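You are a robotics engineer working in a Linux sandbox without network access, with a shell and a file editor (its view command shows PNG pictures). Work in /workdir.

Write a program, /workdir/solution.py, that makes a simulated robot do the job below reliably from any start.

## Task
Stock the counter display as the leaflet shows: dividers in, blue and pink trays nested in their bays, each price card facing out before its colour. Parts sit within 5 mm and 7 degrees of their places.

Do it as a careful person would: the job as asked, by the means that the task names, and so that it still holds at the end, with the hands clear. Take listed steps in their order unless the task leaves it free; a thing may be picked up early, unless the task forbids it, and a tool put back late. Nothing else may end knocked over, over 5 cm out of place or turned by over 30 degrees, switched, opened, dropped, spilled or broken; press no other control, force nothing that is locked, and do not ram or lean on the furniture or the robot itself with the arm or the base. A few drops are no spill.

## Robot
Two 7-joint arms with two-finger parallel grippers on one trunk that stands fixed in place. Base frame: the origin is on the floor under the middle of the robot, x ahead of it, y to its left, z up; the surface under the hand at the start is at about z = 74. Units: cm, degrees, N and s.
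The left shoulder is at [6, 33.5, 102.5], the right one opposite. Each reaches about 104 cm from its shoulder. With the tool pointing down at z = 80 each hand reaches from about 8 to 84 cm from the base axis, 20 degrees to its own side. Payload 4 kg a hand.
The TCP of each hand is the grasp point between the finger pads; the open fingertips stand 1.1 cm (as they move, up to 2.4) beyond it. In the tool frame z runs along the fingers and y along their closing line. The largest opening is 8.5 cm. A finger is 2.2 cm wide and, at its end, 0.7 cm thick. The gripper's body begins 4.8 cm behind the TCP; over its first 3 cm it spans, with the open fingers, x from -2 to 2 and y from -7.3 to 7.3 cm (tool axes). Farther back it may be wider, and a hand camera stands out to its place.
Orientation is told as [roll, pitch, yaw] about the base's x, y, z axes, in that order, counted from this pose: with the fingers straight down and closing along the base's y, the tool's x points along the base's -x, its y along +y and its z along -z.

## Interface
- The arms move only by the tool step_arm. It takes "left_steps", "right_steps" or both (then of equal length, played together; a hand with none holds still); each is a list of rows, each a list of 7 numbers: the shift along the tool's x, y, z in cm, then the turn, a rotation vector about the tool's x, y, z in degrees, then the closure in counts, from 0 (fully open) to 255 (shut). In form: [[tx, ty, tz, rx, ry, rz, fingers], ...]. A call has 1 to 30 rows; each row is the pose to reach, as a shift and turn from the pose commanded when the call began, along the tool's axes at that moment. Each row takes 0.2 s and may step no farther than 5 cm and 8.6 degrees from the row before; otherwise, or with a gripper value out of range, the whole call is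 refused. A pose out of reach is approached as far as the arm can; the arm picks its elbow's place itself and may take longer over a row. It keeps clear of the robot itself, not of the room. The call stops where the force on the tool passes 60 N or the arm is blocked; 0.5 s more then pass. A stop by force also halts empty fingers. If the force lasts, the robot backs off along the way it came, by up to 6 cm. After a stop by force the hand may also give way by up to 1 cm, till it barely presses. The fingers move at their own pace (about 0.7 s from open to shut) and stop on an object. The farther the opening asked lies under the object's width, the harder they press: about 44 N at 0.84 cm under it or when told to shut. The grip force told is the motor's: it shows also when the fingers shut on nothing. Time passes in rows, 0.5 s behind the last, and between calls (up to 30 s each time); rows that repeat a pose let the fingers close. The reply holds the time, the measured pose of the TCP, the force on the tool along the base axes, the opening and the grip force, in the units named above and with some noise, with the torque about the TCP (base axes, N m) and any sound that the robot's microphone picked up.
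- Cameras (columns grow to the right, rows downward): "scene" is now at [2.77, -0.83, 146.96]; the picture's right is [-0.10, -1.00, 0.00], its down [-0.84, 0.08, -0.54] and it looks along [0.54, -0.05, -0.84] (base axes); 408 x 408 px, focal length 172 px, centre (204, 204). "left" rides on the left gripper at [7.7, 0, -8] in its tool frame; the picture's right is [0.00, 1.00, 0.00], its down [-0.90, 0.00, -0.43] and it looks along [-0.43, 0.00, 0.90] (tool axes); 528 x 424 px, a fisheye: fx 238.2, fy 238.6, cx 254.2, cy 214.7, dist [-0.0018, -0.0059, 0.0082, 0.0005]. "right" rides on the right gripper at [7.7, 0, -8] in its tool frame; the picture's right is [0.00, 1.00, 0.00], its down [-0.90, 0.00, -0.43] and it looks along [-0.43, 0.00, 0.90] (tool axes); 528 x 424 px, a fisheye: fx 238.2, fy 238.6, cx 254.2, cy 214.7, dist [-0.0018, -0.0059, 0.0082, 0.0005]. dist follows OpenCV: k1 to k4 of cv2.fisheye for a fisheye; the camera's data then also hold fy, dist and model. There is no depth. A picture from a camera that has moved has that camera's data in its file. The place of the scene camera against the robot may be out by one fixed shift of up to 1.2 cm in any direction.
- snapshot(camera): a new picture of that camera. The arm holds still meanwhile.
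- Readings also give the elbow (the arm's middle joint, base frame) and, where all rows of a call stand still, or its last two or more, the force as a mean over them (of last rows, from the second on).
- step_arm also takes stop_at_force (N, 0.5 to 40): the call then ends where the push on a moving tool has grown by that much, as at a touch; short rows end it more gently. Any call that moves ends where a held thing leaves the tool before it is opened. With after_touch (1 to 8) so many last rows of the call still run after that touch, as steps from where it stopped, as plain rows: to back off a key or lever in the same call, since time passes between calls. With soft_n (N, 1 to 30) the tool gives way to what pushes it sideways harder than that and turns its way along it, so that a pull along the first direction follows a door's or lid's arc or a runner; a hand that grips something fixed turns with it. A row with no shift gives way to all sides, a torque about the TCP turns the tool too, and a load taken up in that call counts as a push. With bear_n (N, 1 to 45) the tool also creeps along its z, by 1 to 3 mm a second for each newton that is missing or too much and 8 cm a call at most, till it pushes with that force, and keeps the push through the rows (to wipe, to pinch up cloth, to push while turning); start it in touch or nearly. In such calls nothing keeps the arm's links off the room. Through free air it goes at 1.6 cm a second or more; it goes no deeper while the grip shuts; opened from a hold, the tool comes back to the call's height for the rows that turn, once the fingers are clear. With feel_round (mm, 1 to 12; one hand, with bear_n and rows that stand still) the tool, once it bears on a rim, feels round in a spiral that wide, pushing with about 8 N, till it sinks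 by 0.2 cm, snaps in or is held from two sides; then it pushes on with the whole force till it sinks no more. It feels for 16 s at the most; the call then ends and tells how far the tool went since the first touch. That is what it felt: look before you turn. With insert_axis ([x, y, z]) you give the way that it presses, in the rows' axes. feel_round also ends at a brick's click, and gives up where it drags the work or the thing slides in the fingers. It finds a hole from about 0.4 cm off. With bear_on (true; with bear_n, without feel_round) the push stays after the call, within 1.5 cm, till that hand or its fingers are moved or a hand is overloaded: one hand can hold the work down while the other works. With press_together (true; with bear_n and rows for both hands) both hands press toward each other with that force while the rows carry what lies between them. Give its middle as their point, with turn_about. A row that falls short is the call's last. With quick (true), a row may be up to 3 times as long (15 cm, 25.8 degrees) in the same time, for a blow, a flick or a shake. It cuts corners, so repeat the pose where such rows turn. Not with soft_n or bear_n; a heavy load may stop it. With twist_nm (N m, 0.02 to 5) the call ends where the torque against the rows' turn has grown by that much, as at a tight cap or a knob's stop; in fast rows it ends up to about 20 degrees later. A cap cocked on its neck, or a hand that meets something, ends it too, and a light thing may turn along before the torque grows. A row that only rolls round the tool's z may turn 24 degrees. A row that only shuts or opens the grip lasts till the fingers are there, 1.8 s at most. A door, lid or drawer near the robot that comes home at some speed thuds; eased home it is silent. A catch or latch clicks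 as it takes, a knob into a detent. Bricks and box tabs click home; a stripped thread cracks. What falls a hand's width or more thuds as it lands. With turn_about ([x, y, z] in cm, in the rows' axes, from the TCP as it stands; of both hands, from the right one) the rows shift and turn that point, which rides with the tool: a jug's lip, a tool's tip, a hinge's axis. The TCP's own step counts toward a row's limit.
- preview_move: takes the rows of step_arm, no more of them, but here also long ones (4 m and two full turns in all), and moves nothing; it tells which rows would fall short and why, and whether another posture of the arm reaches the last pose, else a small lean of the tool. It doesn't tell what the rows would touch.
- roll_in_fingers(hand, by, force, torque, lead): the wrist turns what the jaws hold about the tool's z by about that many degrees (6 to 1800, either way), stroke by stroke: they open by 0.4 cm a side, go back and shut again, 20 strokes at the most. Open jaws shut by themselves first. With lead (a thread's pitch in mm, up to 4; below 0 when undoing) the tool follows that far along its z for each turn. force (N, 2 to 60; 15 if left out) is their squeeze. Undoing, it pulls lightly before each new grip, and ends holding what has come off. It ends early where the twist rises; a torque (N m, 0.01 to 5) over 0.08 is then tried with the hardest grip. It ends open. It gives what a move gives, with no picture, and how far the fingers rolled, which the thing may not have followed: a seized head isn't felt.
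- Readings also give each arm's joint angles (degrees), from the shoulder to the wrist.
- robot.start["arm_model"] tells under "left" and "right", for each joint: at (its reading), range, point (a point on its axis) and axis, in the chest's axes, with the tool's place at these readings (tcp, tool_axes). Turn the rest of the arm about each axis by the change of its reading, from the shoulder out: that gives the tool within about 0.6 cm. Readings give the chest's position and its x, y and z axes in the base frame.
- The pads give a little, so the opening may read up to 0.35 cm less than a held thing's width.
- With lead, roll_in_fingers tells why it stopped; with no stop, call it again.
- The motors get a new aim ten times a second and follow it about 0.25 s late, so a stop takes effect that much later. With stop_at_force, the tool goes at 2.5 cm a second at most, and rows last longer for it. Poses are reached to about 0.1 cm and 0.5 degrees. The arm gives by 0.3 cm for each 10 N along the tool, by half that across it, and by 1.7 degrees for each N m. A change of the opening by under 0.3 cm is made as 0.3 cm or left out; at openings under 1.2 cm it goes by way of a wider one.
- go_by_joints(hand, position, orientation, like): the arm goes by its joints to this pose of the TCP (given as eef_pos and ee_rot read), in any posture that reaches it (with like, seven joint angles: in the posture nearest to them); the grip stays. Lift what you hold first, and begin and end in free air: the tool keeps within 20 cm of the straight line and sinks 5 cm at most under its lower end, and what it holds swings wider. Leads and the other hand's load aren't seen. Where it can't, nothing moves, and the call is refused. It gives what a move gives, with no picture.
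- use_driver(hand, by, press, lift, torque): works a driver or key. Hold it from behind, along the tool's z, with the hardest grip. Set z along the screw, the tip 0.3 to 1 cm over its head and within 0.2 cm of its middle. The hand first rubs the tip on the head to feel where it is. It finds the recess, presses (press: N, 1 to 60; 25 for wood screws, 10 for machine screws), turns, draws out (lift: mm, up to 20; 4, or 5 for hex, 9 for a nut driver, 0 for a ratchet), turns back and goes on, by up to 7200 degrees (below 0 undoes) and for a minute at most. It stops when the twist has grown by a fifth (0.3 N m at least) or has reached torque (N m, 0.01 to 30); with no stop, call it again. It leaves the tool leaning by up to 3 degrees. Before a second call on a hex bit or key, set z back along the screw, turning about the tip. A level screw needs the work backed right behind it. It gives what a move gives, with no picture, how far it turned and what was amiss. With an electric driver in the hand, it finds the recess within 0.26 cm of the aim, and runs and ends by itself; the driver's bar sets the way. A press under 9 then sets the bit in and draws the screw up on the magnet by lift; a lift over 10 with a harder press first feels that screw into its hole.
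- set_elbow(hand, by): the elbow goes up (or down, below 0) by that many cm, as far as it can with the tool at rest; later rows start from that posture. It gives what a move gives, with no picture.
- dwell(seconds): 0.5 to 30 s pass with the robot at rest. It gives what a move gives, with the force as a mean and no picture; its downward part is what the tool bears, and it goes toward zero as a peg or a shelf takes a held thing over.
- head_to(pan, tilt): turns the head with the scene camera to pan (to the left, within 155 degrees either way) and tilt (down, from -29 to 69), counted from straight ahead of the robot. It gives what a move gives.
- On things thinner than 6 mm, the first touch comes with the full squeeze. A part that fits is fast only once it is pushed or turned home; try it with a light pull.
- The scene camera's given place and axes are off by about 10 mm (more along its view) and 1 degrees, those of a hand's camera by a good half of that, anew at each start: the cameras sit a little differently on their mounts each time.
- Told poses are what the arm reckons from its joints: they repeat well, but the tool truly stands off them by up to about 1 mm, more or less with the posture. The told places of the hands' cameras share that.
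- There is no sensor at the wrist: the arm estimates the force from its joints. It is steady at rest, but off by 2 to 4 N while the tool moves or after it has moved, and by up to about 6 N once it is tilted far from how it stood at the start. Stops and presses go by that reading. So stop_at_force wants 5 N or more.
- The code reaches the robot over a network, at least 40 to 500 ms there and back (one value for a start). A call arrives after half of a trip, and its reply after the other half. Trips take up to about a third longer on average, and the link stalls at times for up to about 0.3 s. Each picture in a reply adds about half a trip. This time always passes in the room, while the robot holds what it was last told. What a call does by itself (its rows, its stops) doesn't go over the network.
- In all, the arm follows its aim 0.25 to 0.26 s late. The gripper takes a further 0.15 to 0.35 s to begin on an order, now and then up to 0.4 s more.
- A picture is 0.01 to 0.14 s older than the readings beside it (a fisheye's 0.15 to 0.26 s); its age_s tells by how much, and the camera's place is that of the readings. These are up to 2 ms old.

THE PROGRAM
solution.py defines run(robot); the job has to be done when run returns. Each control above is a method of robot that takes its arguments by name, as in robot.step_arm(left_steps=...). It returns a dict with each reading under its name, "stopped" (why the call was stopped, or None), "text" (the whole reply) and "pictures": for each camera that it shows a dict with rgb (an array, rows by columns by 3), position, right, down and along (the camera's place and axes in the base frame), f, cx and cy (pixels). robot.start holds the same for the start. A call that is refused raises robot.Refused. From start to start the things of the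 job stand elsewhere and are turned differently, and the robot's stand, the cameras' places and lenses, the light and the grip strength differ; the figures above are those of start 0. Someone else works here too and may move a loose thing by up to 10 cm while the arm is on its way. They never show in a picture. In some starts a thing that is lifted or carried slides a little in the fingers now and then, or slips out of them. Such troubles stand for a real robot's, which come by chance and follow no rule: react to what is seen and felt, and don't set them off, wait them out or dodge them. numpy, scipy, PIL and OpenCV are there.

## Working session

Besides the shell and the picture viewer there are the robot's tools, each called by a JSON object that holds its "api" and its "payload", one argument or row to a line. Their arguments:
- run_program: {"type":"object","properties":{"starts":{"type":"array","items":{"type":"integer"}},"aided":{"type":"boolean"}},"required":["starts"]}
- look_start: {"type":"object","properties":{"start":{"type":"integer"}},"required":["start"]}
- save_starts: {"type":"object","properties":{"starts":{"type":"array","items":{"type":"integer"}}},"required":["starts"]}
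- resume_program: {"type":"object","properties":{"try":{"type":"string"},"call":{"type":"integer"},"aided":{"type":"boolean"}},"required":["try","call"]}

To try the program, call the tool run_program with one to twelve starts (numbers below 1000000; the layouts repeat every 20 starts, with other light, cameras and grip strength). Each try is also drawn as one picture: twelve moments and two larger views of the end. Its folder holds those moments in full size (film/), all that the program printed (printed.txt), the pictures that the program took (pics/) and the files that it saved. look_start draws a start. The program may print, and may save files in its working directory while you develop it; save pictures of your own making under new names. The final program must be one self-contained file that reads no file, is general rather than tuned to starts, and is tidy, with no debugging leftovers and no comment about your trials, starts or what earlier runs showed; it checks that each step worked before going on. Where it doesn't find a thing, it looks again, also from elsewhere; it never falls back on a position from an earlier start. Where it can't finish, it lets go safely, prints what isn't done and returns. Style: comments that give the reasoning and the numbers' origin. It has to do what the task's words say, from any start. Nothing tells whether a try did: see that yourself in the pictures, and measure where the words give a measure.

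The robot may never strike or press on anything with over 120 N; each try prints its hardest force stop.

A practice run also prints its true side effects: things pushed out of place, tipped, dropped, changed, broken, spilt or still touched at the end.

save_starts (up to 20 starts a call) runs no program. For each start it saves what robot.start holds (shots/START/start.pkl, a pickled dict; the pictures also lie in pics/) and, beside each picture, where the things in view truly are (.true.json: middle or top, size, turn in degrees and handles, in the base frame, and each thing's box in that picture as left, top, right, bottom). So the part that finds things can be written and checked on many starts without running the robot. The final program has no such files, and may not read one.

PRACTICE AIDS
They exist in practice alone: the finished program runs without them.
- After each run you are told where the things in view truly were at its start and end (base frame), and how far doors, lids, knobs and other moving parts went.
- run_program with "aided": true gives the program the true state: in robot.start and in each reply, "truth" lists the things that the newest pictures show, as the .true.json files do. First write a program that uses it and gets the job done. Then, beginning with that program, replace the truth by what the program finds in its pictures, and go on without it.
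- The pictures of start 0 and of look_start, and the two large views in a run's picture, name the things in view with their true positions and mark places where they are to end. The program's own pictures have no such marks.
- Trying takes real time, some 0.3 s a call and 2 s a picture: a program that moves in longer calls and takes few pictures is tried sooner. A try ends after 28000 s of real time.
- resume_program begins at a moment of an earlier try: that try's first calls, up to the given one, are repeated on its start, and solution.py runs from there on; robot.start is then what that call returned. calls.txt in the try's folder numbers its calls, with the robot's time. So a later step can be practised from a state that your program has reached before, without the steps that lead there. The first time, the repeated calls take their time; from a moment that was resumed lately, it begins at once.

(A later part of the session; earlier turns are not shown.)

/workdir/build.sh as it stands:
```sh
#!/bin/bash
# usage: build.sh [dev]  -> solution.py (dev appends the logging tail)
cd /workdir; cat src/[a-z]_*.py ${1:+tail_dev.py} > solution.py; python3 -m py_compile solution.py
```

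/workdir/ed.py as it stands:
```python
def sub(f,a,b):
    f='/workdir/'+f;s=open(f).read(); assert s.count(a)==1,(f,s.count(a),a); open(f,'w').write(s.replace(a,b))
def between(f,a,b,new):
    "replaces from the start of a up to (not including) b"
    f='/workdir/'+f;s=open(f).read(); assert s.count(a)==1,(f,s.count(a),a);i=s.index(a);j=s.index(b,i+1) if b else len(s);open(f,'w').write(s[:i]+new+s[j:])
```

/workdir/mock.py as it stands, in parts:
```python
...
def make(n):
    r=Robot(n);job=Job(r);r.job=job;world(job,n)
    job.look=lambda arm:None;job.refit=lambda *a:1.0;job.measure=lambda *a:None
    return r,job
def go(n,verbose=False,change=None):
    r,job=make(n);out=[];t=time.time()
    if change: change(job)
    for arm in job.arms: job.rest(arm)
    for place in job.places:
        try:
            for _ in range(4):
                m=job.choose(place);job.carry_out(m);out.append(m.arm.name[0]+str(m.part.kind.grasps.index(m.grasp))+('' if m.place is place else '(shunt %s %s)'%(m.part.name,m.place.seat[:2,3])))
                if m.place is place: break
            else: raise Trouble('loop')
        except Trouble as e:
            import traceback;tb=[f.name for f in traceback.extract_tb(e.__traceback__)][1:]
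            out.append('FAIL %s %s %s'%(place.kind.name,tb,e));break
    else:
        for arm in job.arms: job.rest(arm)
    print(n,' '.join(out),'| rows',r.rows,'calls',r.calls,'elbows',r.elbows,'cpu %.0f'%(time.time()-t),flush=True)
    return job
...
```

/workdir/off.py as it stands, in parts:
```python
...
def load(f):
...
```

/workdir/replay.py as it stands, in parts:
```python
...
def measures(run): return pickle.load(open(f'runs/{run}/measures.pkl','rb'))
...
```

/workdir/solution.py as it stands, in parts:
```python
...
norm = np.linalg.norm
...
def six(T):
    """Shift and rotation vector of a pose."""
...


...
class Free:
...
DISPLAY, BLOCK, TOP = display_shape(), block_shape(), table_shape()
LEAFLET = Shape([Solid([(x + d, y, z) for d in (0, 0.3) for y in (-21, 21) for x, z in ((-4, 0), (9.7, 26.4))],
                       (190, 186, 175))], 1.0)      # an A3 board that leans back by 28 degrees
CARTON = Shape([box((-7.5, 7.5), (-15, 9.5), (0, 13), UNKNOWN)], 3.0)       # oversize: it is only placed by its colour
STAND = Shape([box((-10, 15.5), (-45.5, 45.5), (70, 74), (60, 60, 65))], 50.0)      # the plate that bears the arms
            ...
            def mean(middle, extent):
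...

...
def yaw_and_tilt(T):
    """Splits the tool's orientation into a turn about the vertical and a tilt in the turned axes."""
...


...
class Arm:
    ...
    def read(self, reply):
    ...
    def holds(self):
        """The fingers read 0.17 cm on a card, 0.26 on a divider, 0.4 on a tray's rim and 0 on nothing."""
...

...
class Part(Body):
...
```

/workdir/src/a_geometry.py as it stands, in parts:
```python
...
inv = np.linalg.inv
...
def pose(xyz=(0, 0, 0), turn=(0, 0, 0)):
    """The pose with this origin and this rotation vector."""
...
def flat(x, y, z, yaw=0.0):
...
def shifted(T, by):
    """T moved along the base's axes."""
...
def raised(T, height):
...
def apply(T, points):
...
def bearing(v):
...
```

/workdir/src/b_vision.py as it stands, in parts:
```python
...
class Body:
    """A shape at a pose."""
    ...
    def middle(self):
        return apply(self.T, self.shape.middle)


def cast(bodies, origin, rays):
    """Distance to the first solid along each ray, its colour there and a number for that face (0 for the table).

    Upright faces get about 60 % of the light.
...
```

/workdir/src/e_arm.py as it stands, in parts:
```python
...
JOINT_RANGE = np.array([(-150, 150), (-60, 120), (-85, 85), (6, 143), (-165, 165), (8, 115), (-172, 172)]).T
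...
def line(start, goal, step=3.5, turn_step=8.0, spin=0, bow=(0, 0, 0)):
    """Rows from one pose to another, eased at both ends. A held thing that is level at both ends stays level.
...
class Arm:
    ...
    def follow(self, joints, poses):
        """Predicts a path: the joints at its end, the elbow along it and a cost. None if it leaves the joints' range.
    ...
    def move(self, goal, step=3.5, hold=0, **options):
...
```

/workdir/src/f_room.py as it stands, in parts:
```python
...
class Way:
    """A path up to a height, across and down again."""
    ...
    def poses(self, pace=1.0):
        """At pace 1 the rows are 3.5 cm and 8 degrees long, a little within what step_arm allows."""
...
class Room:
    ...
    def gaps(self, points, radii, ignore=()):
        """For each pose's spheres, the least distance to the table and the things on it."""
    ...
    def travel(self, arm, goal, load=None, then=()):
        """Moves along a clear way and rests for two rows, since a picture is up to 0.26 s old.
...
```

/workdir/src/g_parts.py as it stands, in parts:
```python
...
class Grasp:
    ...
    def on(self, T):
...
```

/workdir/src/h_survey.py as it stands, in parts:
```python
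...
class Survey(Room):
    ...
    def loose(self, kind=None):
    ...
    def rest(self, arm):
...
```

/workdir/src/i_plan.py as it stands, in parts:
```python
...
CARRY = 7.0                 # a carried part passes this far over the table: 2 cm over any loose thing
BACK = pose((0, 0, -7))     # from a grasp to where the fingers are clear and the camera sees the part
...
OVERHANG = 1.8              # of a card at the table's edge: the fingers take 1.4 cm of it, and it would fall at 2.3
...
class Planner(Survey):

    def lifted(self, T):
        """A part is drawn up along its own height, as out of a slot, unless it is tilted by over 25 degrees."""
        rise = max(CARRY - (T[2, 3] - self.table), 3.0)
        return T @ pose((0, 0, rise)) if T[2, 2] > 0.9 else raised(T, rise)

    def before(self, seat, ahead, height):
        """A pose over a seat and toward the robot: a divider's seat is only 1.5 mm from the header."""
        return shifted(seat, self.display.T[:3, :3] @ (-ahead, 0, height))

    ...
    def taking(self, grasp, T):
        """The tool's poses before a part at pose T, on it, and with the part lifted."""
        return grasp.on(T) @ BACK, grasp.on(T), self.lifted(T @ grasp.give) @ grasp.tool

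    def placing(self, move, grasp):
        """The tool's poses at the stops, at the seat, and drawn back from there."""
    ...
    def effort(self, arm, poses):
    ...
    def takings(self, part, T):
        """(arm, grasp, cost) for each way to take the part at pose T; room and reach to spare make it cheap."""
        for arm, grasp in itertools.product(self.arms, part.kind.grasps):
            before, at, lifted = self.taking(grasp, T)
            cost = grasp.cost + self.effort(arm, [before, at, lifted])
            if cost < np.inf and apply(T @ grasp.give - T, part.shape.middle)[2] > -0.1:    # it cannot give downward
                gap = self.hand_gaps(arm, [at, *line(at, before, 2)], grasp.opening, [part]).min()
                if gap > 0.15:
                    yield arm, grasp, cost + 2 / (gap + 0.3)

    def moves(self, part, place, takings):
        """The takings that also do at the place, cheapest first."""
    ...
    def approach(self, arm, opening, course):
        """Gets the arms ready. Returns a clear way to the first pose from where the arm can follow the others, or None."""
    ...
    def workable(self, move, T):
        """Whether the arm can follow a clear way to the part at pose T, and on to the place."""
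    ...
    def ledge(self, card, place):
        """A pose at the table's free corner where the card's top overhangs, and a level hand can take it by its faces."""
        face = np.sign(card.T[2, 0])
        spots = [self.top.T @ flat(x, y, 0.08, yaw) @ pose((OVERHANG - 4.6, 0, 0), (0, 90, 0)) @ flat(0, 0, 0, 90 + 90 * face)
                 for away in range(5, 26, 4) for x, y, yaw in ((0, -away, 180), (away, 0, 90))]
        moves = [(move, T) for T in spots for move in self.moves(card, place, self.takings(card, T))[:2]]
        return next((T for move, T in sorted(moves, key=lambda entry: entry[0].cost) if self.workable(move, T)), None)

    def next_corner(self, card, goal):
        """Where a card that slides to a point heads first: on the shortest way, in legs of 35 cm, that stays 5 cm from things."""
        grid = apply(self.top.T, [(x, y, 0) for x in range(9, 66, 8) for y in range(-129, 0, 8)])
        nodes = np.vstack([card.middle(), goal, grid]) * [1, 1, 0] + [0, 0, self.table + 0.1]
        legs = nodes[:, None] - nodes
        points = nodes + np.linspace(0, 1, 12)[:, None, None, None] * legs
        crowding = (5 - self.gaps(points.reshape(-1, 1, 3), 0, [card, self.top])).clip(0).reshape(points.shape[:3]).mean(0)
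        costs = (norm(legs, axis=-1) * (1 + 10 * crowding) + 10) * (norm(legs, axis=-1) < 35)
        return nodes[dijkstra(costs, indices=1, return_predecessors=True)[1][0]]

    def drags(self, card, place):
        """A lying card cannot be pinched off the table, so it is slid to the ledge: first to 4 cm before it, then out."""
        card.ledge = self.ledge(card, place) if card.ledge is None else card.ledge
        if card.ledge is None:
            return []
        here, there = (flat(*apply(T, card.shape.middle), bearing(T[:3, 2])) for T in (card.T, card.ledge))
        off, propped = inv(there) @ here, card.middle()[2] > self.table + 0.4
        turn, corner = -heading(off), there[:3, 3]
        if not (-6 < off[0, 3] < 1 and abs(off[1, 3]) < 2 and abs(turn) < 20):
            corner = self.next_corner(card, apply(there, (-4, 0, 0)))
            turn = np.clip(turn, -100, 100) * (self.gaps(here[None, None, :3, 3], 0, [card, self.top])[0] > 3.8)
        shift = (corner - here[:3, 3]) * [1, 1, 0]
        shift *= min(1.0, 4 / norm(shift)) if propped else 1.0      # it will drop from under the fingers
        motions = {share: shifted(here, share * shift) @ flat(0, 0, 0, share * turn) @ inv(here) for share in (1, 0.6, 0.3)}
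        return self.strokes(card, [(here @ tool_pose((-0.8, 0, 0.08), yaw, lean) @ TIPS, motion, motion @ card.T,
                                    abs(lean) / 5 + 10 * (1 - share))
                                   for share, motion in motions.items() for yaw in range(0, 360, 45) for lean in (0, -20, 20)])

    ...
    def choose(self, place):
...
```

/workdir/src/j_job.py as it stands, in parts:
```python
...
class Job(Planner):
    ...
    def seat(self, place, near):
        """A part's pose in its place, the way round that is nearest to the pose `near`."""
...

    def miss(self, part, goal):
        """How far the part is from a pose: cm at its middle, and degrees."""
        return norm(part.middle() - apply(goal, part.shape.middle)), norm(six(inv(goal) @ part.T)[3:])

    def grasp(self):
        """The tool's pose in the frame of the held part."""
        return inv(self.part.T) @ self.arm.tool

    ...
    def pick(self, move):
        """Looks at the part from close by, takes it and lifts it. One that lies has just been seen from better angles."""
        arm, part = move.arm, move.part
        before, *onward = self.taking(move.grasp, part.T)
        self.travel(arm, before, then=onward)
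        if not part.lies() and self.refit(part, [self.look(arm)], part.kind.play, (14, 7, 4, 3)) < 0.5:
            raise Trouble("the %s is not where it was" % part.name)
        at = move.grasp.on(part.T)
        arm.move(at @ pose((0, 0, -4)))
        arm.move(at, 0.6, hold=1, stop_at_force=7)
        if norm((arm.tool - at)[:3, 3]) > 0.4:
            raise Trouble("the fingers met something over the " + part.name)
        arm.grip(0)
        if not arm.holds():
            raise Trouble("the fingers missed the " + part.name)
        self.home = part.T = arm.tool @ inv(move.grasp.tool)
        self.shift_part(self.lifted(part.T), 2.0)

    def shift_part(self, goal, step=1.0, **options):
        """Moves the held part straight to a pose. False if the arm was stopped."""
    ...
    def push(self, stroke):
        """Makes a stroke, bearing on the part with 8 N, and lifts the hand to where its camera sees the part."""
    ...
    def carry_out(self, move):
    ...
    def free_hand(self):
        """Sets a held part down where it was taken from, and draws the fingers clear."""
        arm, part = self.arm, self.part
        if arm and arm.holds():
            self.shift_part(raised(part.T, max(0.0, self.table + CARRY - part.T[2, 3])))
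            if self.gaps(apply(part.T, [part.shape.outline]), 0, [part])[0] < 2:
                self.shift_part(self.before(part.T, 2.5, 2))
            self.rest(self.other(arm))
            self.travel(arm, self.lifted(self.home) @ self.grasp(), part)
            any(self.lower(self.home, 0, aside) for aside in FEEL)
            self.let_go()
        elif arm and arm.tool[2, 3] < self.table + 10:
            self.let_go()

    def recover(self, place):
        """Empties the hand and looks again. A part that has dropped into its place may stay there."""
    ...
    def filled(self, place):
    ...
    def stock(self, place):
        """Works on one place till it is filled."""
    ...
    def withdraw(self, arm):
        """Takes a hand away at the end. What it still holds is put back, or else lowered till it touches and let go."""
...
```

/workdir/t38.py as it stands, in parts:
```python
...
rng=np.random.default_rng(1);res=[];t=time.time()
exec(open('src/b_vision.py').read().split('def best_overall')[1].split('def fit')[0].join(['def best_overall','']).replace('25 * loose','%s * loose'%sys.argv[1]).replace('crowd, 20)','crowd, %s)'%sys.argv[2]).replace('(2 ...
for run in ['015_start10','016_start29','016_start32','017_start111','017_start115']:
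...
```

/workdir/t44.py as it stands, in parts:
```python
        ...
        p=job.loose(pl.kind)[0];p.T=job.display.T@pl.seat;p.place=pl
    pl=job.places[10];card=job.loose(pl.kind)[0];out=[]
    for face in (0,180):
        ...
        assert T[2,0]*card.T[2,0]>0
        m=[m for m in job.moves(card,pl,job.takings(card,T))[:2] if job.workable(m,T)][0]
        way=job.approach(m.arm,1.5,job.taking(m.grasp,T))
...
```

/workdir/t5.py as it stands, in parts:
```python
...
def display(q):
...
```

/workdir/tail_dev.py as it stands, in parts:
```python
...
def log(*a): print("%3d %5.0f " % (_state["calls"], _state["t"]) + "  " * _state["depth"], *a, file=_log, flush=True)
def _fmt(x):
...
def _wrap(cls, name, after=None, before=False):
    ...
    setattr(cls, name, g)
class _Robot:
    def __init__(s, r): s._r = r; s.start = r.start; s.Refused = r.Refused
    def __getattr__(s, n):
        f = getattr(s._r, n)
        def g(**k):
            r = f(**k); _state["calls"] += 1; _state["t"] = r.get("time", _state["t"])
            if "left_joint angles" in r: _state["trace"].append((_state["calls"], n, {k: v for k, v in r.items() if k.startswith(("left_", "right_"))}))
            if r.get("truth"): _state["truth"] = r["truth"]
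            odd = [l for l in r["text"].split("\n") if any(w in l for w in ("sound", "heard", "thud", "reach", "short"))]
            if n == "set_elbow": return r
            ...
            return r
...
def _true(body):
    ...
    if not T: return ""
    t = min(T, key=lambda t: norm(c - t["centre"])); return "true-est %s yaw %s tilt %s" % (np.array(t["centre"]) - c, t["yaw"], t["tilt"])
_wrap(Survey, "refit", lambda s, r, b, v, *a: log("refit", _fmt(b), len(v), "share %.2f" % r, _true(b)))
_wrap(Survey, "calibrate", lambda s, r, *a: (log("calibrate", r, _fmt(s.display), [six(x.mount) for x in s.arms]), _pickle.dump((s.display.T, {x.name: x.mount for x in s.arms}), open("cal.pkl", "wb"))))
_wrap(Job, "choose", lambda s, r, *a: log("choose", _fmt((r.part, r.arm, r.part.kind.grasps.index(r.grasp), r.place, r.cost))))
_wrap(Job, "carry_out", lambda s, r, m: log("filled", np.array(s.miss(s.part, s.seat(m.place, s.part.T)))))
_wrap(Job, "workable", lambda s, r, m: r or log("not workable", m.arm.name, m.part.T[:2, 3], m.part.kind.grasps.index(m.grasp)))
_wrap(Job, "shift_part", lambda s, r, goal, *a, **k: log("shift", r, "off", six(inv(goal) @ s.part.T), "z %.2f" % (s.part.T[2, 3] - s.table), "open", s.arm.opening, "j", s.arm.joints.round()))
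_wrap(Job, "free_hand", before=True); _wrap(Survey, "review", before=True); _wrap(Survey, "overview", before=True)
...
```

```bash
cd /workdir && python3 - <<'E'
from ed import *
sub('src/i_plan.py','self.takings(card, T))[:2]]','self.takings(card, T))[:8]]')
sub('t44.py','job.takings(card,T))[:2] if','job.takings(card,T))[:8] if')
sub('t44.py','pl=job.places[10]','pl=job.places[10+n%2]')
E
(python3 t44.py 0 1 2 3 4 5 6 7 8 9 > a.txt 2>&1 & python3 t44.py 10 11 12 13 14 15 16 17 18 19 > b.txt 2>&1; wait); cat a.txt b.txt | sed 's/  */ /g; s/j \[[^]]*\]//g'
```

```text
0 [34. 63.] [ 0.5 -5. ] g45 cost 6.7  3s | [ 0.5 -5. ] g45 cost 6.7  3s
1 [29. 58.] [21. -0.5] g79 cost 15.4  16s | [ 0.5 -5. ] g72 cost 8.9  3s
2 [19. 73.] [ 0.5 -9. ] g45 cost 6.1  6s | [ 0.5 -13. ] g45 cost 6.0  4s
3 [19. 53.] [17. -0.5] g72 cost 10.0  6s | [ 0.5 -5. ] g78 cost 12.8  3s
4 [29. 68.] [ 0.5 -13. ] g45 cost 6.4  3s | [ 0.5 -9. ] g45 cost 6.4  3s
5 [24. 73.] [ 0.5 -17. ] g45 cost 5.9  3s | [ 0.5 -13. ] g45 cost 6.0  4s
6 [34. 73.] [ 0.5 -13. ] g45 cost 6.6  4s | [ 0.5 -13. ] g45 cost 6.6  3s
7 [19. 53.] [17. -0.5] g72 cost 10.0  6s | [ 0.5 -5. ] g78 cost 12.8  3s
8 [19. 68.] [ 0.5 -17. ] g63 cost 7.6  4s | [ 0.5 -9. ] g45 cost 6.1  3s
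9 [34. 63.] [ 0.5 -5. ] g45 cost 6.8  3s | [ 0.5 -5. ] g45 cost 6.8  3s
10 [29. 68.] [ 0.5 -13. ] g45 cost 6.4  3s | [ 0.5 -9. ] g45 cost 6.4  4s
11 [24. 58.] [17. -0.5] g73 cost 12.9  6s | [ 0.5 -5. ] g72 cost 8.8  4s
12 [29. 58.] [ 0.5 -5. ] g63 cost 8.3  3s | [ 0.5 -5. ] g72 cost 9.2  3s
13 [24. 68.] [ 0.5 -13. ] g45 cost 6.0  3s | [ 0.5 -9. ] g45 cost 6.1  3s
14 [29. 58.] [ 0.5 -5. ] g63 cost 8.3  3s | [ 0.5 -5. ] g72 cost 9.2  4s
15 [24. 63.] [ 0.5 -9. ] g63 cost 8.1  5s | [ 0.5 -5. ] g45 cost 6.2  3s
16 [29. 58.] [ 0.5 -5. ] g63 cost 8.3  3s | [ 0.5 -5. ] g72 cost 9.2  3s
17 [19. 63.] [ 0.5 -5. ] g45 cost 6.1  4s | [ 0.5 -5. ] g45 cost 6.1  3s
18 [34. 58.] [ 0.5 -5. ] g63 cost 8.8  3s | [ 0.5 -5. ] g54 cost 8.5  3s
19 [19. 58.] [ 0.5 -5. ] g63 cost 8.6  5s | [ 0.5 -5. ] g72 cost 9.0  4s
```

```bash
cd /workdir && cat > t46.py <<'E'
from mock import *
n=int(sys.argv[1]);r,job=make(n)
for arm in job.arms: job.rest(arm)
for pl in job.places[:10]:
    p=job.loose(pl.kind)[0];p.T=job.display.T@pl.seat;p.place=pl
for pl in job.places[10:]:
  card=job.loose(pl.kind)[0];face=float(sys.argv[2])
  for away in (5,):
    T=job.top.T@flat(0,-away,.08,180)@pose((OVERHANG-4.6,0,0),(0,90,0))@flat(0,0,0,90+90*face)
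    tk=list(job.takings(card,T))
    for m in job.moves(card,pl,tk)[:3]:
        tak=job.taking(m.grasp,T);ap=job.approach(m.arm,1.5,tak);arm=m.arm
        stop,*on=job.placing(m,m.grasp.tool)
        print('   ',card.kind.grasps.index(m.grasp),'%.1f'%m.cost,ap and ap.joints.round(),job.workable(m,T))
        keep=JOINT_RANGE.copy();JOINT_RANGE[:]=[[-999]*7,[999]*7]
        for rise,bow in ((0,(5,0,0)),(18,(5,0,0))):
            P=Way(arm,tak[-1],stop,tak[-1][2,3]+rise,0,bow).poses(.6)+[T for a,b in zip([stop,*on],on) for T in line(a,b,2)];J=[ap.joints]
            for T_ in P: J.append(arm.follow(J[-1],[T_])[0])
            J=np.array(J);print('        ',J.min(0).round(),J.max(0).round(),J[-1].round())
        JOINT_RANGE[:]=keep
E
python3 t46.py 1 -1
```

```text
    45 6.6 [-99.  88.  19. 133. -70.  98. 134.] False
         [ -99.   24.  -75.   72. -133.  -84.   30.] [ 27.  88.  22. 169. -70.  98. 189.] [  13.   65.  -75.   72. -118.  -84.  189.]
         [-99.  -7. -40.  65. -81.  32. -64.] [ 44.  88.  37. 160.  35. 102. 134.] [ 23.  50. -40.  73.  32.  68.  25.]
    63 8.3 [-89.  83.  23. 123. -64. 102. 121.] True
         [ -89.   27.    7.   54. -100.   35.  -35.] [ 56.  83.  25. 154.   5. 102. 126.] [52. 54.  7. 54.  5. 83. 42.]
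         [-89.   2. -14.  52. -67.  48. -48.] [ 47.  83.  37. 149.  21. 109. 121.] [ 44.  55. -13.  54.  20.  84.  33.]
    46 8.4 [-98.  85.  21. 136. -71.  96. 134.] False
         [ -98.   18.  -57.   73. -131.  -12.  -48.] [ 59.  85.  23. 169.  12.  96. 152.] [ 35.  45. -13.  73.  11.  63.  40.]
         [-98.  -8. -44.  64. -77.  33. -66.] [ 42.  85.  38. 159.  39. 101. 134.] [ 21.  52. -44.  73.  36.  69.  23.]
    45 6.8 [-99.  88.  19. 133. -70.  98. 134.] False
         [ -99.   24.  -70.   43. -133.  -91.   30.] [ 34.  88.  22. 169. -70.  98. 196.] [  34.   71.  -70.   43. -118.  -91.  196.]
         [-99.  -7. -37.  44. -81.  32. -64.] [ 44.  88.  37. 160.  33. 102. 134.] [ 40.  62. -36.  44.  32.  81.  26.]
    46 8.6 [-98.  85.  21. 136. -71.  96. 134.] False
         [ -98.   18.  -57.   44. -131.  -12.  -48.] [ 59.  85.  23. 169.  10.  96. 152.] [ 47.  58. -11.  44.  10.  78.  35.]
         [-98.  -8. -40.  43. -77.  33. -66.] [ 42.  85.  38. 159.  37. 101. 134.] [ 39.  63. -40.  43.  35.  82.  25.]
    48 10.3 [-97.  82.  23. 138. -72.  95. 133.] False
         [ -97.   17.  -25.   44. -129.    4.  -43.] [ 64.  82.  24. 169.   2.  95. 150.] [50. 58. -2. 44.  2. 78. 39.]
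         [-97. -10. -43.  43. -74.  34. -68.] [ 40.  82.  39. 157.  40. 100. 133.] [ 38.  63. -43.  43.  38.  83.  24.]
```

```bash
cd /workdir && python3 - <<'E'
from ed import *
f='src/i_plan.py'
between(f,'    def lifted(self','    def before(','''    def lifts(self, T, grasp):
        """The tool's poses as it lifts a part from pose T: along the part's own height, as out of a slot, if that is upright."""
        tool, rise = T @ grasp, max(CARRY - (T[2, 3] - self.table), 3.0)
        if tool[2, 2] < -0.3:
            return [T @ pose((0, 0, rise)) @ grasp if T[2, 2] > 0.9 else raised(tool, rise)]
        # A level hand, at the table's corner, rises by over half its width and swings the wrist out round the shoulder.
        swung = flat(*tool[:3, 3] + (14, 0, 11), -65 - bearing(tool[:3, 2])) @ shifted(tool, -tool[:3, 3])
        return [raised(tool, 11), swung]

''')
sub(f,'''        return grasp.on(T) @ BACK, grasp.on(T), self.lifted(T @ grasp.give) @ grasp.tool
''','''        return [grasp.on(T) @ BACK, grasp.on(T), *self.lifts(T @ grasp.give, grasp.tool)]
''')
sub(f,'''            before, at, lifted = self.taking(grasp, T)
            cost = grasp.cost + self.effort(arm, [before, at, lifted])
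''','''            before, at, *_ = poses = self.taking(grasp, T)
            cost = grasp.cost + self.effort(arm, poses)
''')
f='src/j_job.py'
sub(f,'''        self.shift_part(self.lifted(part.T), 2.0)
''','''        for T in self.lifts(part.T, move.grasp.tool):
            self.shift_part(T @ inv(move.grasp.tool), 2.0)
''')
sub(f,'''            self.travel(arm, self.lifted(self.home) @ self.grasp(), part)
''','''            lifts = self.lifts(self.home, self.grasp())
            self.travel(arm, lifts[-1], part)
            self.shift_part(lifts[0] @ inv(self.grasp()), 2.0)
''')
sub('t44.py','pl=job.places[10+n%2]','pl=job.places[11-n%2*(n>10)]')
E
(python3 t44.py 0 1 2 3 4 5 6 7 8 9 > a.txt 2>&1 & python3 t44.py 10 11 12 13 14 15 16 17 18 19 > b.txt 2>&1; wait); cat a.txt b.txt | sed 's/  */ /g; s/j \[[^]]*\]//g'
```

```text
0 [34. 63.] [ 0.5 -9. ] g45 cost 7.9  1s | [ 0.5 -5. ] g45 cost 8.0  4s
1 [29. 58.] [ 0.5 -5. ] g45 cost 7.6  2s | [ 0.5 -5. ] g72 cost 9.3  3s
2 [19. 73.] [ 0.5 -17. ] g45 cost 6.5  3s | [ 0.5 -13. ] g45 cost 7.4  3s
3 [19. 53.] [13. -0.5] g72 cost 10.0  5s | [ 0.5 -5. ] g78 cost 12.9  3s
4 [29. 68.] [ 0.5 -13. ] g45 cost 7.1  3s | [ 0.5 -9. ] g45 cost 7.6  4s
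5 [24. 73.] [ 0.5 -17. ] g45 cost 6.7  3s | [ 0.5 -13. ] g45 cost 7.5  4s
6 [34. 73.] [ 0.5 -17. ] g45 cost 7.4  3s | [ 0.5 -13. ] g45 cost 8.1  6s
7 [19. 53.] [17. -0.5] g72 cost 10.0  8s | [ 0.5 -5. ] g78 cost 12.9  3s
8 [19. 68.] [ 0.5 -13. ] g45 cost 6.5  3s | [ 0.5 -9. ] g45 cost 7.1  4s
9 [34. 63.] [ 0.5 -9. ] g45 cost 7.9  1s | [ 0.5 -5. ] g45 cost 8.0  4s
10 [29. 68.] [ 0.5 -13. ] g45 cost 7.1  3s | [ 0.5 -9. ] g45 cost 7.6  4s
11 [24. 58.] [ 0.5 -5. ] g45 cost 6.9  3s | [ 0.5 -5. ] g72 cost 9.4  4s
12 [29. 58.] [ 0.5 -5. ] g45 cost 7.6  2s | [ 0.5 -5. ] g72 cost 9.3  3s
13 [24. 68.] [ 0.5 -13. ] g45 cost 6.8  3s | [ 0.5 -9. ] g45 cost 7.4  3s
14 [29. 58.] [ 0.5 -5. ] g45 cost 7.6  2s | [ 0.5 -5. ] g72 cost 9.3  4s
15 [24. 63.] [ 0.5 -9. ] g45 cost 6.9  3s | [ 0.5 -5. ] g45 cost 7.3  4s
16 [29. 58.] [ 0.5 -5. ] g45 cost 7.6  2s | [ 0.5 -5. ] g72 cost 9.3  3s
17 [19. 63.] [ 0.5 -9. ] g46 cost 8.2  4s | [ 0.5 -5. ] g45 cost 7.1  5s
18 [34. 58.] [ 0.5 -5. ] g45 cost 9.0  2s | [ 0.5 -5. ] g54 cost 8.9  3s
19 [19. 58.] [ 0.5 -5. ] g45 cost 6.6  3s | [ 0.5 -5. ] g72 cost 9.4  4s
```

```bash
cd /workdir && python3 - <<'E'
from ed import *
sub('mock.py',"job.look=lambda arm:None;","job.review=lambda *a:None;job.faces_out=lambda *a:True;job.head_lead=lambda *a:1;job.look=lambda arm:None;")
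E
cat > t47.py <<'E'
from mock import *
for n in map(int,sys.argv[1:]):
  rng=np.random.default_rng(n)
  for rep in range(2):
    r,job=make(n)
    for arm in job.arms: job.rest(arm)
    k=10+rep
    for pl in job.places[:k]:
        p=job.loose(pl.kind)[0];p.T=job.display.T@pl.seat;p.place=pl
    pl=job.places[k];card=job.loose(pl.kind)[0];home=card.T[:3,3].copy();t=time.time()
    while True:
        u=rng.uniform();c=home*(1-u)+u*apply(job.display.T,(-14,0,0))+rng.normal(0,5,3)
        card.T=flat(c[0],c[1],74.08,rng.uniform(0,360))@pose(turn=(0,90,0))@flat(0,0,0,rng.choice([0,180]))@pose(-card.shape.middle)
        if job.gaps(apply(card.T,[card.shape.outline])+[0,0,.1],0,[card,job.top])[0]>0.2: break
    out=['%s'%apply(inv(job.display.T),card.middle())[:2].round()]
    try:
        for _ in range(12):
            job.arm=job.part=None;s=job.choose(pl)
            if isinstance(s,Move): job.carry_out(s);out.append('pick g%d'%card.kind.grasps.index(s.grasp));break
            job.push(s);out.append('%s(%.0f %.0f)'%(s.arm.name[0],*apply(inv(job.display.T),card.middle())[:2]))
        else: out.append('LOOP')
    except Trouble as e:
        import traceback;out.append('FAIL %s %s'%([f.name for f in traceback.extract_tb(e.__traceback__)][1:],e))
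    print(n,' '.join(out),'%.0fs'%(time.time()-t),flush=True)
E
(python3 t47.py 0 1 2 3 4 5 6 7 8 9 > a.txt 2>&1 & python3 t47.py 10 11 12 13 14 15 16 17 18 19 > b.txt 2>&1; wait); cat a.txt b.txt | sed 's/  */ /g' | cut -c1-170
```

```text
0 [ 4. -19.] r(-20 -27) r(-20 5) l(-20 37) l(-24 65) l(-28 65) pick g45 8s
0 [ 3. -41.] r(-20 -19) r(-20 13) l(-20 29) l(-24 61) l(-28 61) l(-28 61) pick g45 6s
1 [ -5. -23.] r(-20 -19) r(-20 13) r(-20 37) l(-24 65) l(-29 65) pick g81 8s
1 [ 1. -21.] r(-20 -19) r(-20 13) r(-20 37) l(-24 65) l(-29 65) pick g48 7s
2 [ 7. -30.] r(-20 -19) r(-20 13) r(-20 29) l(-24 57) l(-28 57) pick g47 8s
2 [ 12. -31.] r(-20 -19) r(-20 13) r(-20 29) l(-24 57) l(-28 57) pick g47 9s
3 [ 1. -33.] r(-20 -19) r(-20 13) r(-20 37) l(-16 66) l(-16 70) pick g72 8s
3 [ -2. -23.] r(-20 -19) r(-20 13) r(-20 37) l(-16 66) l(-16 70) pick g73 8s
4 [ -5. -27.] r(-20 -19) l(-20 13) r(-20 29) l(-24 61) l(-29 61) pick g45 8s
4 [ 11. -32.] r(12 -27) r(-20 -19) r(-20 13) r(-20 29) l(-24 57) l(-29 57) pick g45 8s
5 [-14. -8.] r(-20 -3) r(-20 21) l(-24 53) l(-28 53) pick g45 7s
5 [ -2. -19.] r(-12 -27) r(-20 -11) r(-20 21) l(-25 53) l(-28 53) pick g45 10s
6 [ 7. -32.] r(-20 -19) r(-20 13) l(-20 29) l(-24 57) l(-28 57) pick g53 20s
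6 [-18. 1.] l(-20 29) l(-24 57) l(-28 57) pick g45 10s
7 [ 21. -41.] r(20 -35) r(12 -19) r(4 -27) r(-20 -19) r(-20 13) r(-20 45) l(-20 66) l(-20 70) pick g87 20s
7 [ 3. -34.] r(-4 -27) r(-20 -19) l(-20 13) r(-20 37) l(-24 65) l(-28 65) l(-28 65) pick g78 13s
8 [ -7. -33.] r(-20 -19) l(-20 13) r(-20 29) l(-24 57) l(-28 57) pick g45 9s
8 [ -1. -17.] r(-4 -27) r(-20 -19) l(-20 13) r(-20 29) l(-24 57) l(-28 57) pick g45 9s
9 [ -0. -25.] r(-20 -19) r(-20 13) l(-20 37) l(-24 65) l(-28 65) pick g45 9s
9 [-19. -0.] l(-20 29) l(-20 37) l(-24 65) l(-28 65) pick g49 14s
10 [-17. -6.] r(-20 29) l(-24 57) l(-29 57) pick g45 4s
10 [ -4. -26.] r(-20 -19) l(-20 13) r(-20 29) l(-24 61) l(-29 61) pick g45 8s
11 [ 19. -29.] r(28 -19) FAIL ['choose'] no blue card can be taken 4s
11 [ 10. -31.] r(4 -27) r(-20 -19) l(-20 13) r(-20 37) l(-25 65) l(-28 65) pick g72 10s
12 [ 10. -25.] r(-20 -19) r(-20 13) r(-20 37) l(-24 65) l(-29 65) pick g45 7s
12 [-14. -13.] l(-20 -11) l(-20 21) r(-20 37) l(-24 65) l(-29 65) pick g45 7s
13 [-26. -1.] r(-20 29) l(-24 61) l(-28 61) pick g45 6s
13 [ 3. -43.] r(-12 -35) r(-20 -3) l(-20 29) l(-25 61) l(-28 61) pick g45 9s
14 [-15. -15.] r(-20 -11) l(-20 21) r(-20 37) l(-24 65) l(-29 65) pick g63 7s
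14 [ 7. -22.] r(-20 -19) r(-20 13) r(-20 37) l(-24 65) l(-29 65) pick g45 7s
15 [ -2. -25.] r(-20 -19) l(-20 13) l(-20 37) l(-25 65) l(-28 65) pick g45 8s
15 [ 4. -19.] r(-20 -27) r(-20 5) r(-20 29) l(-24 61) l(-28 61) pick g45 9s
16 [ -0. -18.] r(-4 -27) r(-20 -19) r(-20 13) r(-20 37) l(-24 65) l(-29 65) pick g72 14s
16 [ -4. -22.] r(-20 -19) r(-20 13) r(-20 37) l(-24 65) l(-29 65) pick g45 9s
17 [ -5. -27.] r(-20 -19) l(-20 13) r(-20 29) l(-24 61) l(-28 61) pick g45 9s
17 [ -2. -24.] r(-20 -19) l(-20 13) r(-20 27) l(-20 37) l(-24 65) l(-28 65) pick g56 15s
18 [ -7. -19.] r(-20 -27) r(-20 5) l(-20 37) l(-24 65) l(-28 65) pick g54 9s
18 [ -2. -22.] r(-20 -19) r(-20 13) l(-20 37) l(-24 65) l(-28 65) pick g54 7s
19 [ 2. -22.] r(-20 -19) l(-20 13) r(-20 37) l(-24 65) l(-28 65) pick g45 9s
19 [ -4. -27.] r(-20 -19) l(-20 13) r(-20 37) l(-24 65) l(-28 65) pick g72 10s
```

```bash
cd /workdir && python3 - <<'E'
from ed import *
import re
f='src/i_plan.py'
sub(f,'''        costs = (norm(legs, axis=-1) * (1 + 10 * crowding) + 10) * (norm(legs, axis=-1) < 35)
''','''        depth = (points[..., 0].mean(0) - self.top.T[0, 3]) / 30        # the hands reach the table's front best
        costs = (norm(legs, axis=-1) * (1 + 10 * crowding + depth ** 2) + 10) * (norm(legs, axis=-1) < 35)
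''')
sub(f,'for x in range(9, 66, 8)','for x in range(9, 50, 8)')
sub(f,'''        card.ledge = self.ledge(card, place) if card.ledge is None else card.ledge
''','''        if card.ledge is None or card.miss(card.ledge)[0] < 0.2:        # if it is there already, this one has not served
            card.ledge = self.ledge(card, place)
''')
sub(f,'min(1.0, 4 / norm(shift)) if propped else 1.0 ','4 / max(norm(shift), 4) if propped else 1.0 ')
between('src/j_job.py','    def miss(self','    def grasp(','')
sub('src/b_vision.py','''        return apply(self.T, self.shape.middle)
''','''        return apply(self.T, self.shape.middle)

    def miss(self, goal):
        """How far it is from a pose: cm at its middle, and degrees."""
        return norm(self.middle() - apply(goal, self.shape.middle)), norm(six(inv(goal) @ self.T)[3:])
''')
s=open('src/j_job.py').read();s=re.sub(r'self\.miss\(((?:self\.)?part), ',r'\1.miss(',s);open('src/j_job.py','w').write(s)

f='tail_dev.py'
between(f,'_wrap(Job, "choose"','_wrap(Job, "shift_part"','''_wrap(Job, "choose", lambda s, r, *a: log("choose", _fmt((r.part, r.arm, r.part.kind.grasps.index(r.grasp), r.place, r.cost)) if isinstance(r, Move) else "stroke " + _fmt((r.part, r.arm, r.course[1], r.course[2])) + " yaw %.0f -> %.0f" % (yaw_and_tilt(r.course[1])[0], yaw_and_tilt(r.course[2])[0])))
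_wrap(Job, "settle", lambda s, r, p, *a: log("filled", np.array(s.part.miss(s.seat(p, s.part.T)))))
_wrap(Job, "carry_out"); _wrap(Job, "recover", before=True)
_wrap(Job, "workable", lambda s, r, m, T: r or log("not workable", m.arm.name, T[:2, 3], m.part.kind.grasps.index(m.grasp)))
_wrap(Job, "push", lambda s, r, k: log("pushed", s.arm.tool[:3, 3], s.arm.joints.round()))
_wrap(Job, "locate", lambda s, r, p, v: log("located" if p in s.bodies else "NOT located", p.name, p.middle(), "up", p.T[2, :3], _true(p)))
_wrap(Job, "ledge", lambda s, r, *a: log("ledge", r is not None and apply(inv(s.top.T) @ r, (0, 0, 2.3))))
_wrap(Job, "head_lead", lambda s, r, *a: log("head_lead %.2f" % r))
def _keep(name):
    f = getattr(Job, name)
    def g(s, place):
        _state["job"] = s
        _state.setdefault("states", {})[_state["calls"]] = dict(action=name, place=s.places.index(place), table=s.table, mounts=[a.mount for a in s.arms], asked=[a.asked for a in s.arms], arm=s.arm and s.arm.name, home=s.home,
            bodies=[(b.name, b.T, getattr(b, "place", None) and s.places.index(b.place) + 1, b is s.part, b in s.lost) for b in s.bodies + s.lost])
        _pickle.dump(_state["states"], open("states.pkl", "wb"))
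        return f(s, place)
    setattr(Job, name, g)
_keep("advance"); _keep("recover")
''')
sub(f,'''            r = f(**k); _state["calls"] += 1;''','''            r = _inject(f, k) if n == "step_arm" else f(**k); _state["calls"] += 1;''')
sub(f,'class _Robot:','''DROPS = []     # (word, index of the step_arm call while holding, fraction of its rows)
def _inject(f, k):
    job = _state.get("job"); arm = job and job.arm
    if not (arm and arm.holds() and arm.name + "_steps" in k):
        if not (arm and arm.holds()): _state["held"] = 0
        return f(**k)
    _state["held"] = _state.get("held", 0) + 1
    if not (DROPS and DROPS[0][0] in job.part.name and DROPS[0][1] == _state["held"]): return f(**k)
    rows = k[arm.name + "_steps"]; i = int(DROPS.pop(0)[2] * len(rows)); rows = rows + rows[-1:] * 4
    rows = rows[:i] + [r[:6] + [215] for r in rows[i:i + 3]]
    f(**{**k, arm.name + "_steps": rows[:30]}); _state["calls"] += 1
    r = f(**{arm.name + "_steps": [[0] * 6 + [255]] * 4}); r["stopped"] = "INJECTED drop"
    return r
class _Robot:''')
sub(f,'''    return "true-est''' if False else '''"true-est %s yaw %s tilt %s" % (np.array(t["centre"]) - c, t["yaw"], t["tilt"])''','''"true-est %s yaw %s tilt %s" % (np.array(t["centre"]) - c, t["yaw"], t["tilt"])''')
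E
cat > mkexp.py <<'E'
"usage: mkexp.py RUN CALL 'DROPS' [n_places] [grasp index]; builds solution.py that resumes RUN at CALL"
import sys,pickle,base64,os,subprocess,numpy as np
run,call,drops=sys.argv[1],int(sys.argv[2]),sys.argv[3];n=int(sys.argv[4]) if sys.argv[4:] else 12
subprocess.run(['./build.sh','dev'])
code='\nDROPS[:] = %s\n'%drops
if run!='-':
    if os.path.exists(f'runs/{run}/states.pkl'): S=pickle.load(open(f'runs/{run}/states.pkl','rb'))[call]
    else:
        m=[m for m in pickle.load(open(f'runs/{run}/measures.pkl','rb')) if m['call']<=call][-1];D,M=pickle.load(open(f'runs/{run}/cal.pkl','rb'))
        B=[[nm,T,pl,num==m['part'],False] for nm,num,T,pl in m['bodies']];k=sum(bool(b[2]) for b in B)
        S=dict(action='advance',table=D[2,3],mounts=[M['left'],M['right']],asked=[8.5,8.5],arm=None,home=None,bodies=B)
        if m['call']==call or m['play'][3]==3:
            for b in B:
                if b[3]: b[2],b[3]=k+1,False
            k+=1
        S['place']=k
        if sys.argv[5:]: S.update(action='recover',slip=sys.argv[5].split(','))
    s0=pickle.load(open('shots/0/start.pkl','rb'));S['model']={k:s0[k] for k in('arm_model','chest position')}
    code+='''
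import base64 as _b
def _run(robot):
    S = _pickle.loads(_b.b64decode(%r)); _state["calls"] = %d
    robot.start = {**S["model"], **robot.dwell(seconds=0.5)}
    job = Job(robot); K = {k.name: k for k in job.kinds}
    shapes = dict(display=DISPLAY, table=TOP, stand=STAND, leaflet=LEAFLET, carton=CARTON, block=BLOCK)
    for name, T, pl, cur, lost in S["bodies"]:
        b = Part(K[name], T) if name in K else Body(shapes[name], T, name)
        if pl: b.place = job.places[pl - 1]
        if cur: job.part = b
        (job.lost if lost else job.bodies).append(b)
    job.display, job.top = job.bodies[:2]; job.table, job.home = S["table"], S["home"]
    for a, m, o in zip(job.arms, S["mounts"], S["asked"]):
        a.mount, a.asked = m, o
        if a.name == S["arm"]: job.arm = a
    place = job.places[S["place"]]
    if "slip" in S:
        job.arm = job.arms[S["slip"][0] == "right"]; job.arm.asked = 0
        job.part = job.part or job.loose(place.kind)[0]; job.part.T = job.arm.tool @ inv(place.kind.grasps[int(S["slip"][1])].tool)
    try:
        if S["action"] == "recover": job.recover(place)
        for place in job.places[S["place"]:][:%d]:
            if not job.filled(place): job.stock(place)
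    except Trouble as t: print("Stopping:", t)
    for arm in job.arms: job.withdraw(arm)
    print("filled", sum(map(job.filled, job.places)))
'''%(base64.b64encode(pickle.dumps(S)),call,n)
open('solution.py','a').write(code)
E
grep -n "choose" runs/019_start218/log.txt | tail -2 | cut -c1-200;  grep -n "choose" runs/019_start210/log.txt | tail -2 | cut -c1-200; sed -n '455,458p' runs/019_start218/calls.txt; python3 mkexp.py 019_start218 456 '[]' 12 right,0; python3 t47.py 11
```

```text
175:446   786  choose (pink card[ 65.28 -51.55  74.76  -0.12   0.92  19.97], right, 0, place[-10.06  -6.4    0.6 ], 4.58)
196:559   969  choose RAISED Trouble('no pink card can be taken')
152:394   735  choose (blue card[ 66.63 -41.95  74.85   0.03   0.46  -3.62], right, 0, place[-10.06   6.4    0.6 ], 5.16)
176:514   952  choose RAISED Trouble('no blue card can be taken')
455 804.0 s preview_move
456 806.2 s step_arm
457 807.5 s set_elbow
458 807.6 s preview_move
11 [ 19. -29.] r(12 -27) r(-20 -19) l(-20 13) r(-20 37) l(-25 65) l(-28 65) pick g63 7s
11 [ 10. -31.] r(4 -27) r(-20 -19) l(-20 13) r(-20 37) l(-25 65) l(-28 65) pick g72 10s
```

```bash
cd /workdir; ls; wc -l src/*.py; cat mkexp.py
```

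```text
__pycache__
a.txt
b.txt
build.sh
dev.py
ed.py
ev.sh
fit1.pkl
fit2.pkl
lg.sh
m.sh
mkexp.py
mock.py
mont.py
off.py
old
pics
replay.py
runs
shots
solution.py
src
start0
t10.py
t11.py
t12.py
t13.py
t14.py
t15.py
t16.py
t17.py
t18.py
t19.py
t20.py
t21.py
t22.py
t23.py
t24.py
t25.py
t26.py
t27.py
t28.py
t29.py
t30.py
t31.py
t32.py
t33.py
t34.py
t35.py
t36.py
t37.py
t38.py
t39.py
t40.py
t41.py
t42.py
t43.py
t44.py
t45.py
t46.py
t47.py
t5.py
t6.py
t7.py
t8.py
t9.py
tail_dev.py
tail_survey.py
truth.py
v
   69 src/a_geometry.py
  309 src/b_vision.py
   86 src/c_models.py
  117 src/d_search.py
  221 src/e_arm.py
  121 src/f_room.py
   98 src/g_parts.py
  265 src/h_survey.py
  216 src/i_plan.py
  276 src/j_job.py
   19 src/z_run.py
 1797 total
"usage: mkexp.py RUN CALL 'DROPS' [n_places] [grasp index]; builds solution.py that resumes RUN at CALL"
import sys,pickle,base64,os,subprocess,numpy as np
run,call,drops=sys.argv[1],int(sys.argv[2]),sys.argv[3];n=int(sys.argv[4]) if sys.argv[4:] else 12
subprocess.run(['./build.sh','dev'])
code='\nDROPS[:] = %s\n'%drops
if run!='-':
    if os.path.exists(f'runs/{run}/states.pkl'): S=pickle.load(open(f'runs/{run}/states.pkl','rb'))[call]
    else:
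        m=[m for m in pickle.load(open(f'runs/{run}/measures.pkl','rb')) if m['call']<=call][-1];D,M=pickle.load(open(f'runs/{run}/cal.pkl','rb'))
        B=[[nm,T,pl,num==m['part'],False] for nm,num,T,pl in m['bodies']];k=sum(bool(b[2]) for b in B)
        S=dict(action='advance',table=D[2,3],mounts=[M['left'],M['right']],asked=[8.5,8.5],arm=None,home=None,bodies=B)
        if m['call']==call or m['play'][3]==3:
            for b in B:
                if b[3]: b[2],b[3]=k+1,False
            k+=1
        S['place']=k
        if sys.argv[5:]: S.update(action='recover',slip=sys.argv[5].split(','))
    s0=pickle.load(open('shots/0/start.pkl','rb'));S['model']={k:s0[k] for k in('arm_model','chest position')}
    code+='''
import base64 as _b
def _run(robot):
    S = _pickle.loads(_b.b64decode(%r)); _state["calls"] = %d
    robot.start = {**S["model"], **robot.dwell(seconds=0.5)}
    job = Job(robot); K = {k.name: k for k in job.kinds}
    shapes = dict(display=DISPLAY, table=TOP, stand=STAND, leaflet=LEAFLET, carton=CARTON, block=BLOCK)
    for name, T, pl, cur, lost in S["bodies"]:
        b = Part(K[name], T) if name in K else Body(shapes[name], T, name)
        if pl: b.place = job.places[pl - 1]
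        if cur: job.part = b
        (job.lost if lost else job.bodies).append(b)
    job.display, job.top = job.bodies[:2]; job.table, job.home = S["table"], S["home"]
    for a, m, o in zip(job.arms, S["mounts"], S["asked"]):
        a.mount, a.asked = m, o
        if a.name == S["arm"]: job.arm = a
    place = job.places[S["place"]]
    if "slip" in S:
        job.arm = job.arms[S["slip"][0] == "right"]; job.arm.asked = 0
        job.part = job.part or job.loose(place.kind)[0]; job.part.T = job.arm.tool @ inv(place.kind.grasps[int(S["slip"][1])].tool)
    try:
        if S["action"] == "recover": job.recover(place)
        for place in job.places[S["place"]:][:%d]:
            if not job.filled(place): job.stock(place)
    except Trouble as t: print("Stopping:", t)
    for arm in job.arms: job.withdraw(arm)
    print("filled", sum(map(job.filled, job.places)))
'''%(base64.b64encode(pickle.dumps(S)),call,n)
open('solution.py','a').write(code)
```

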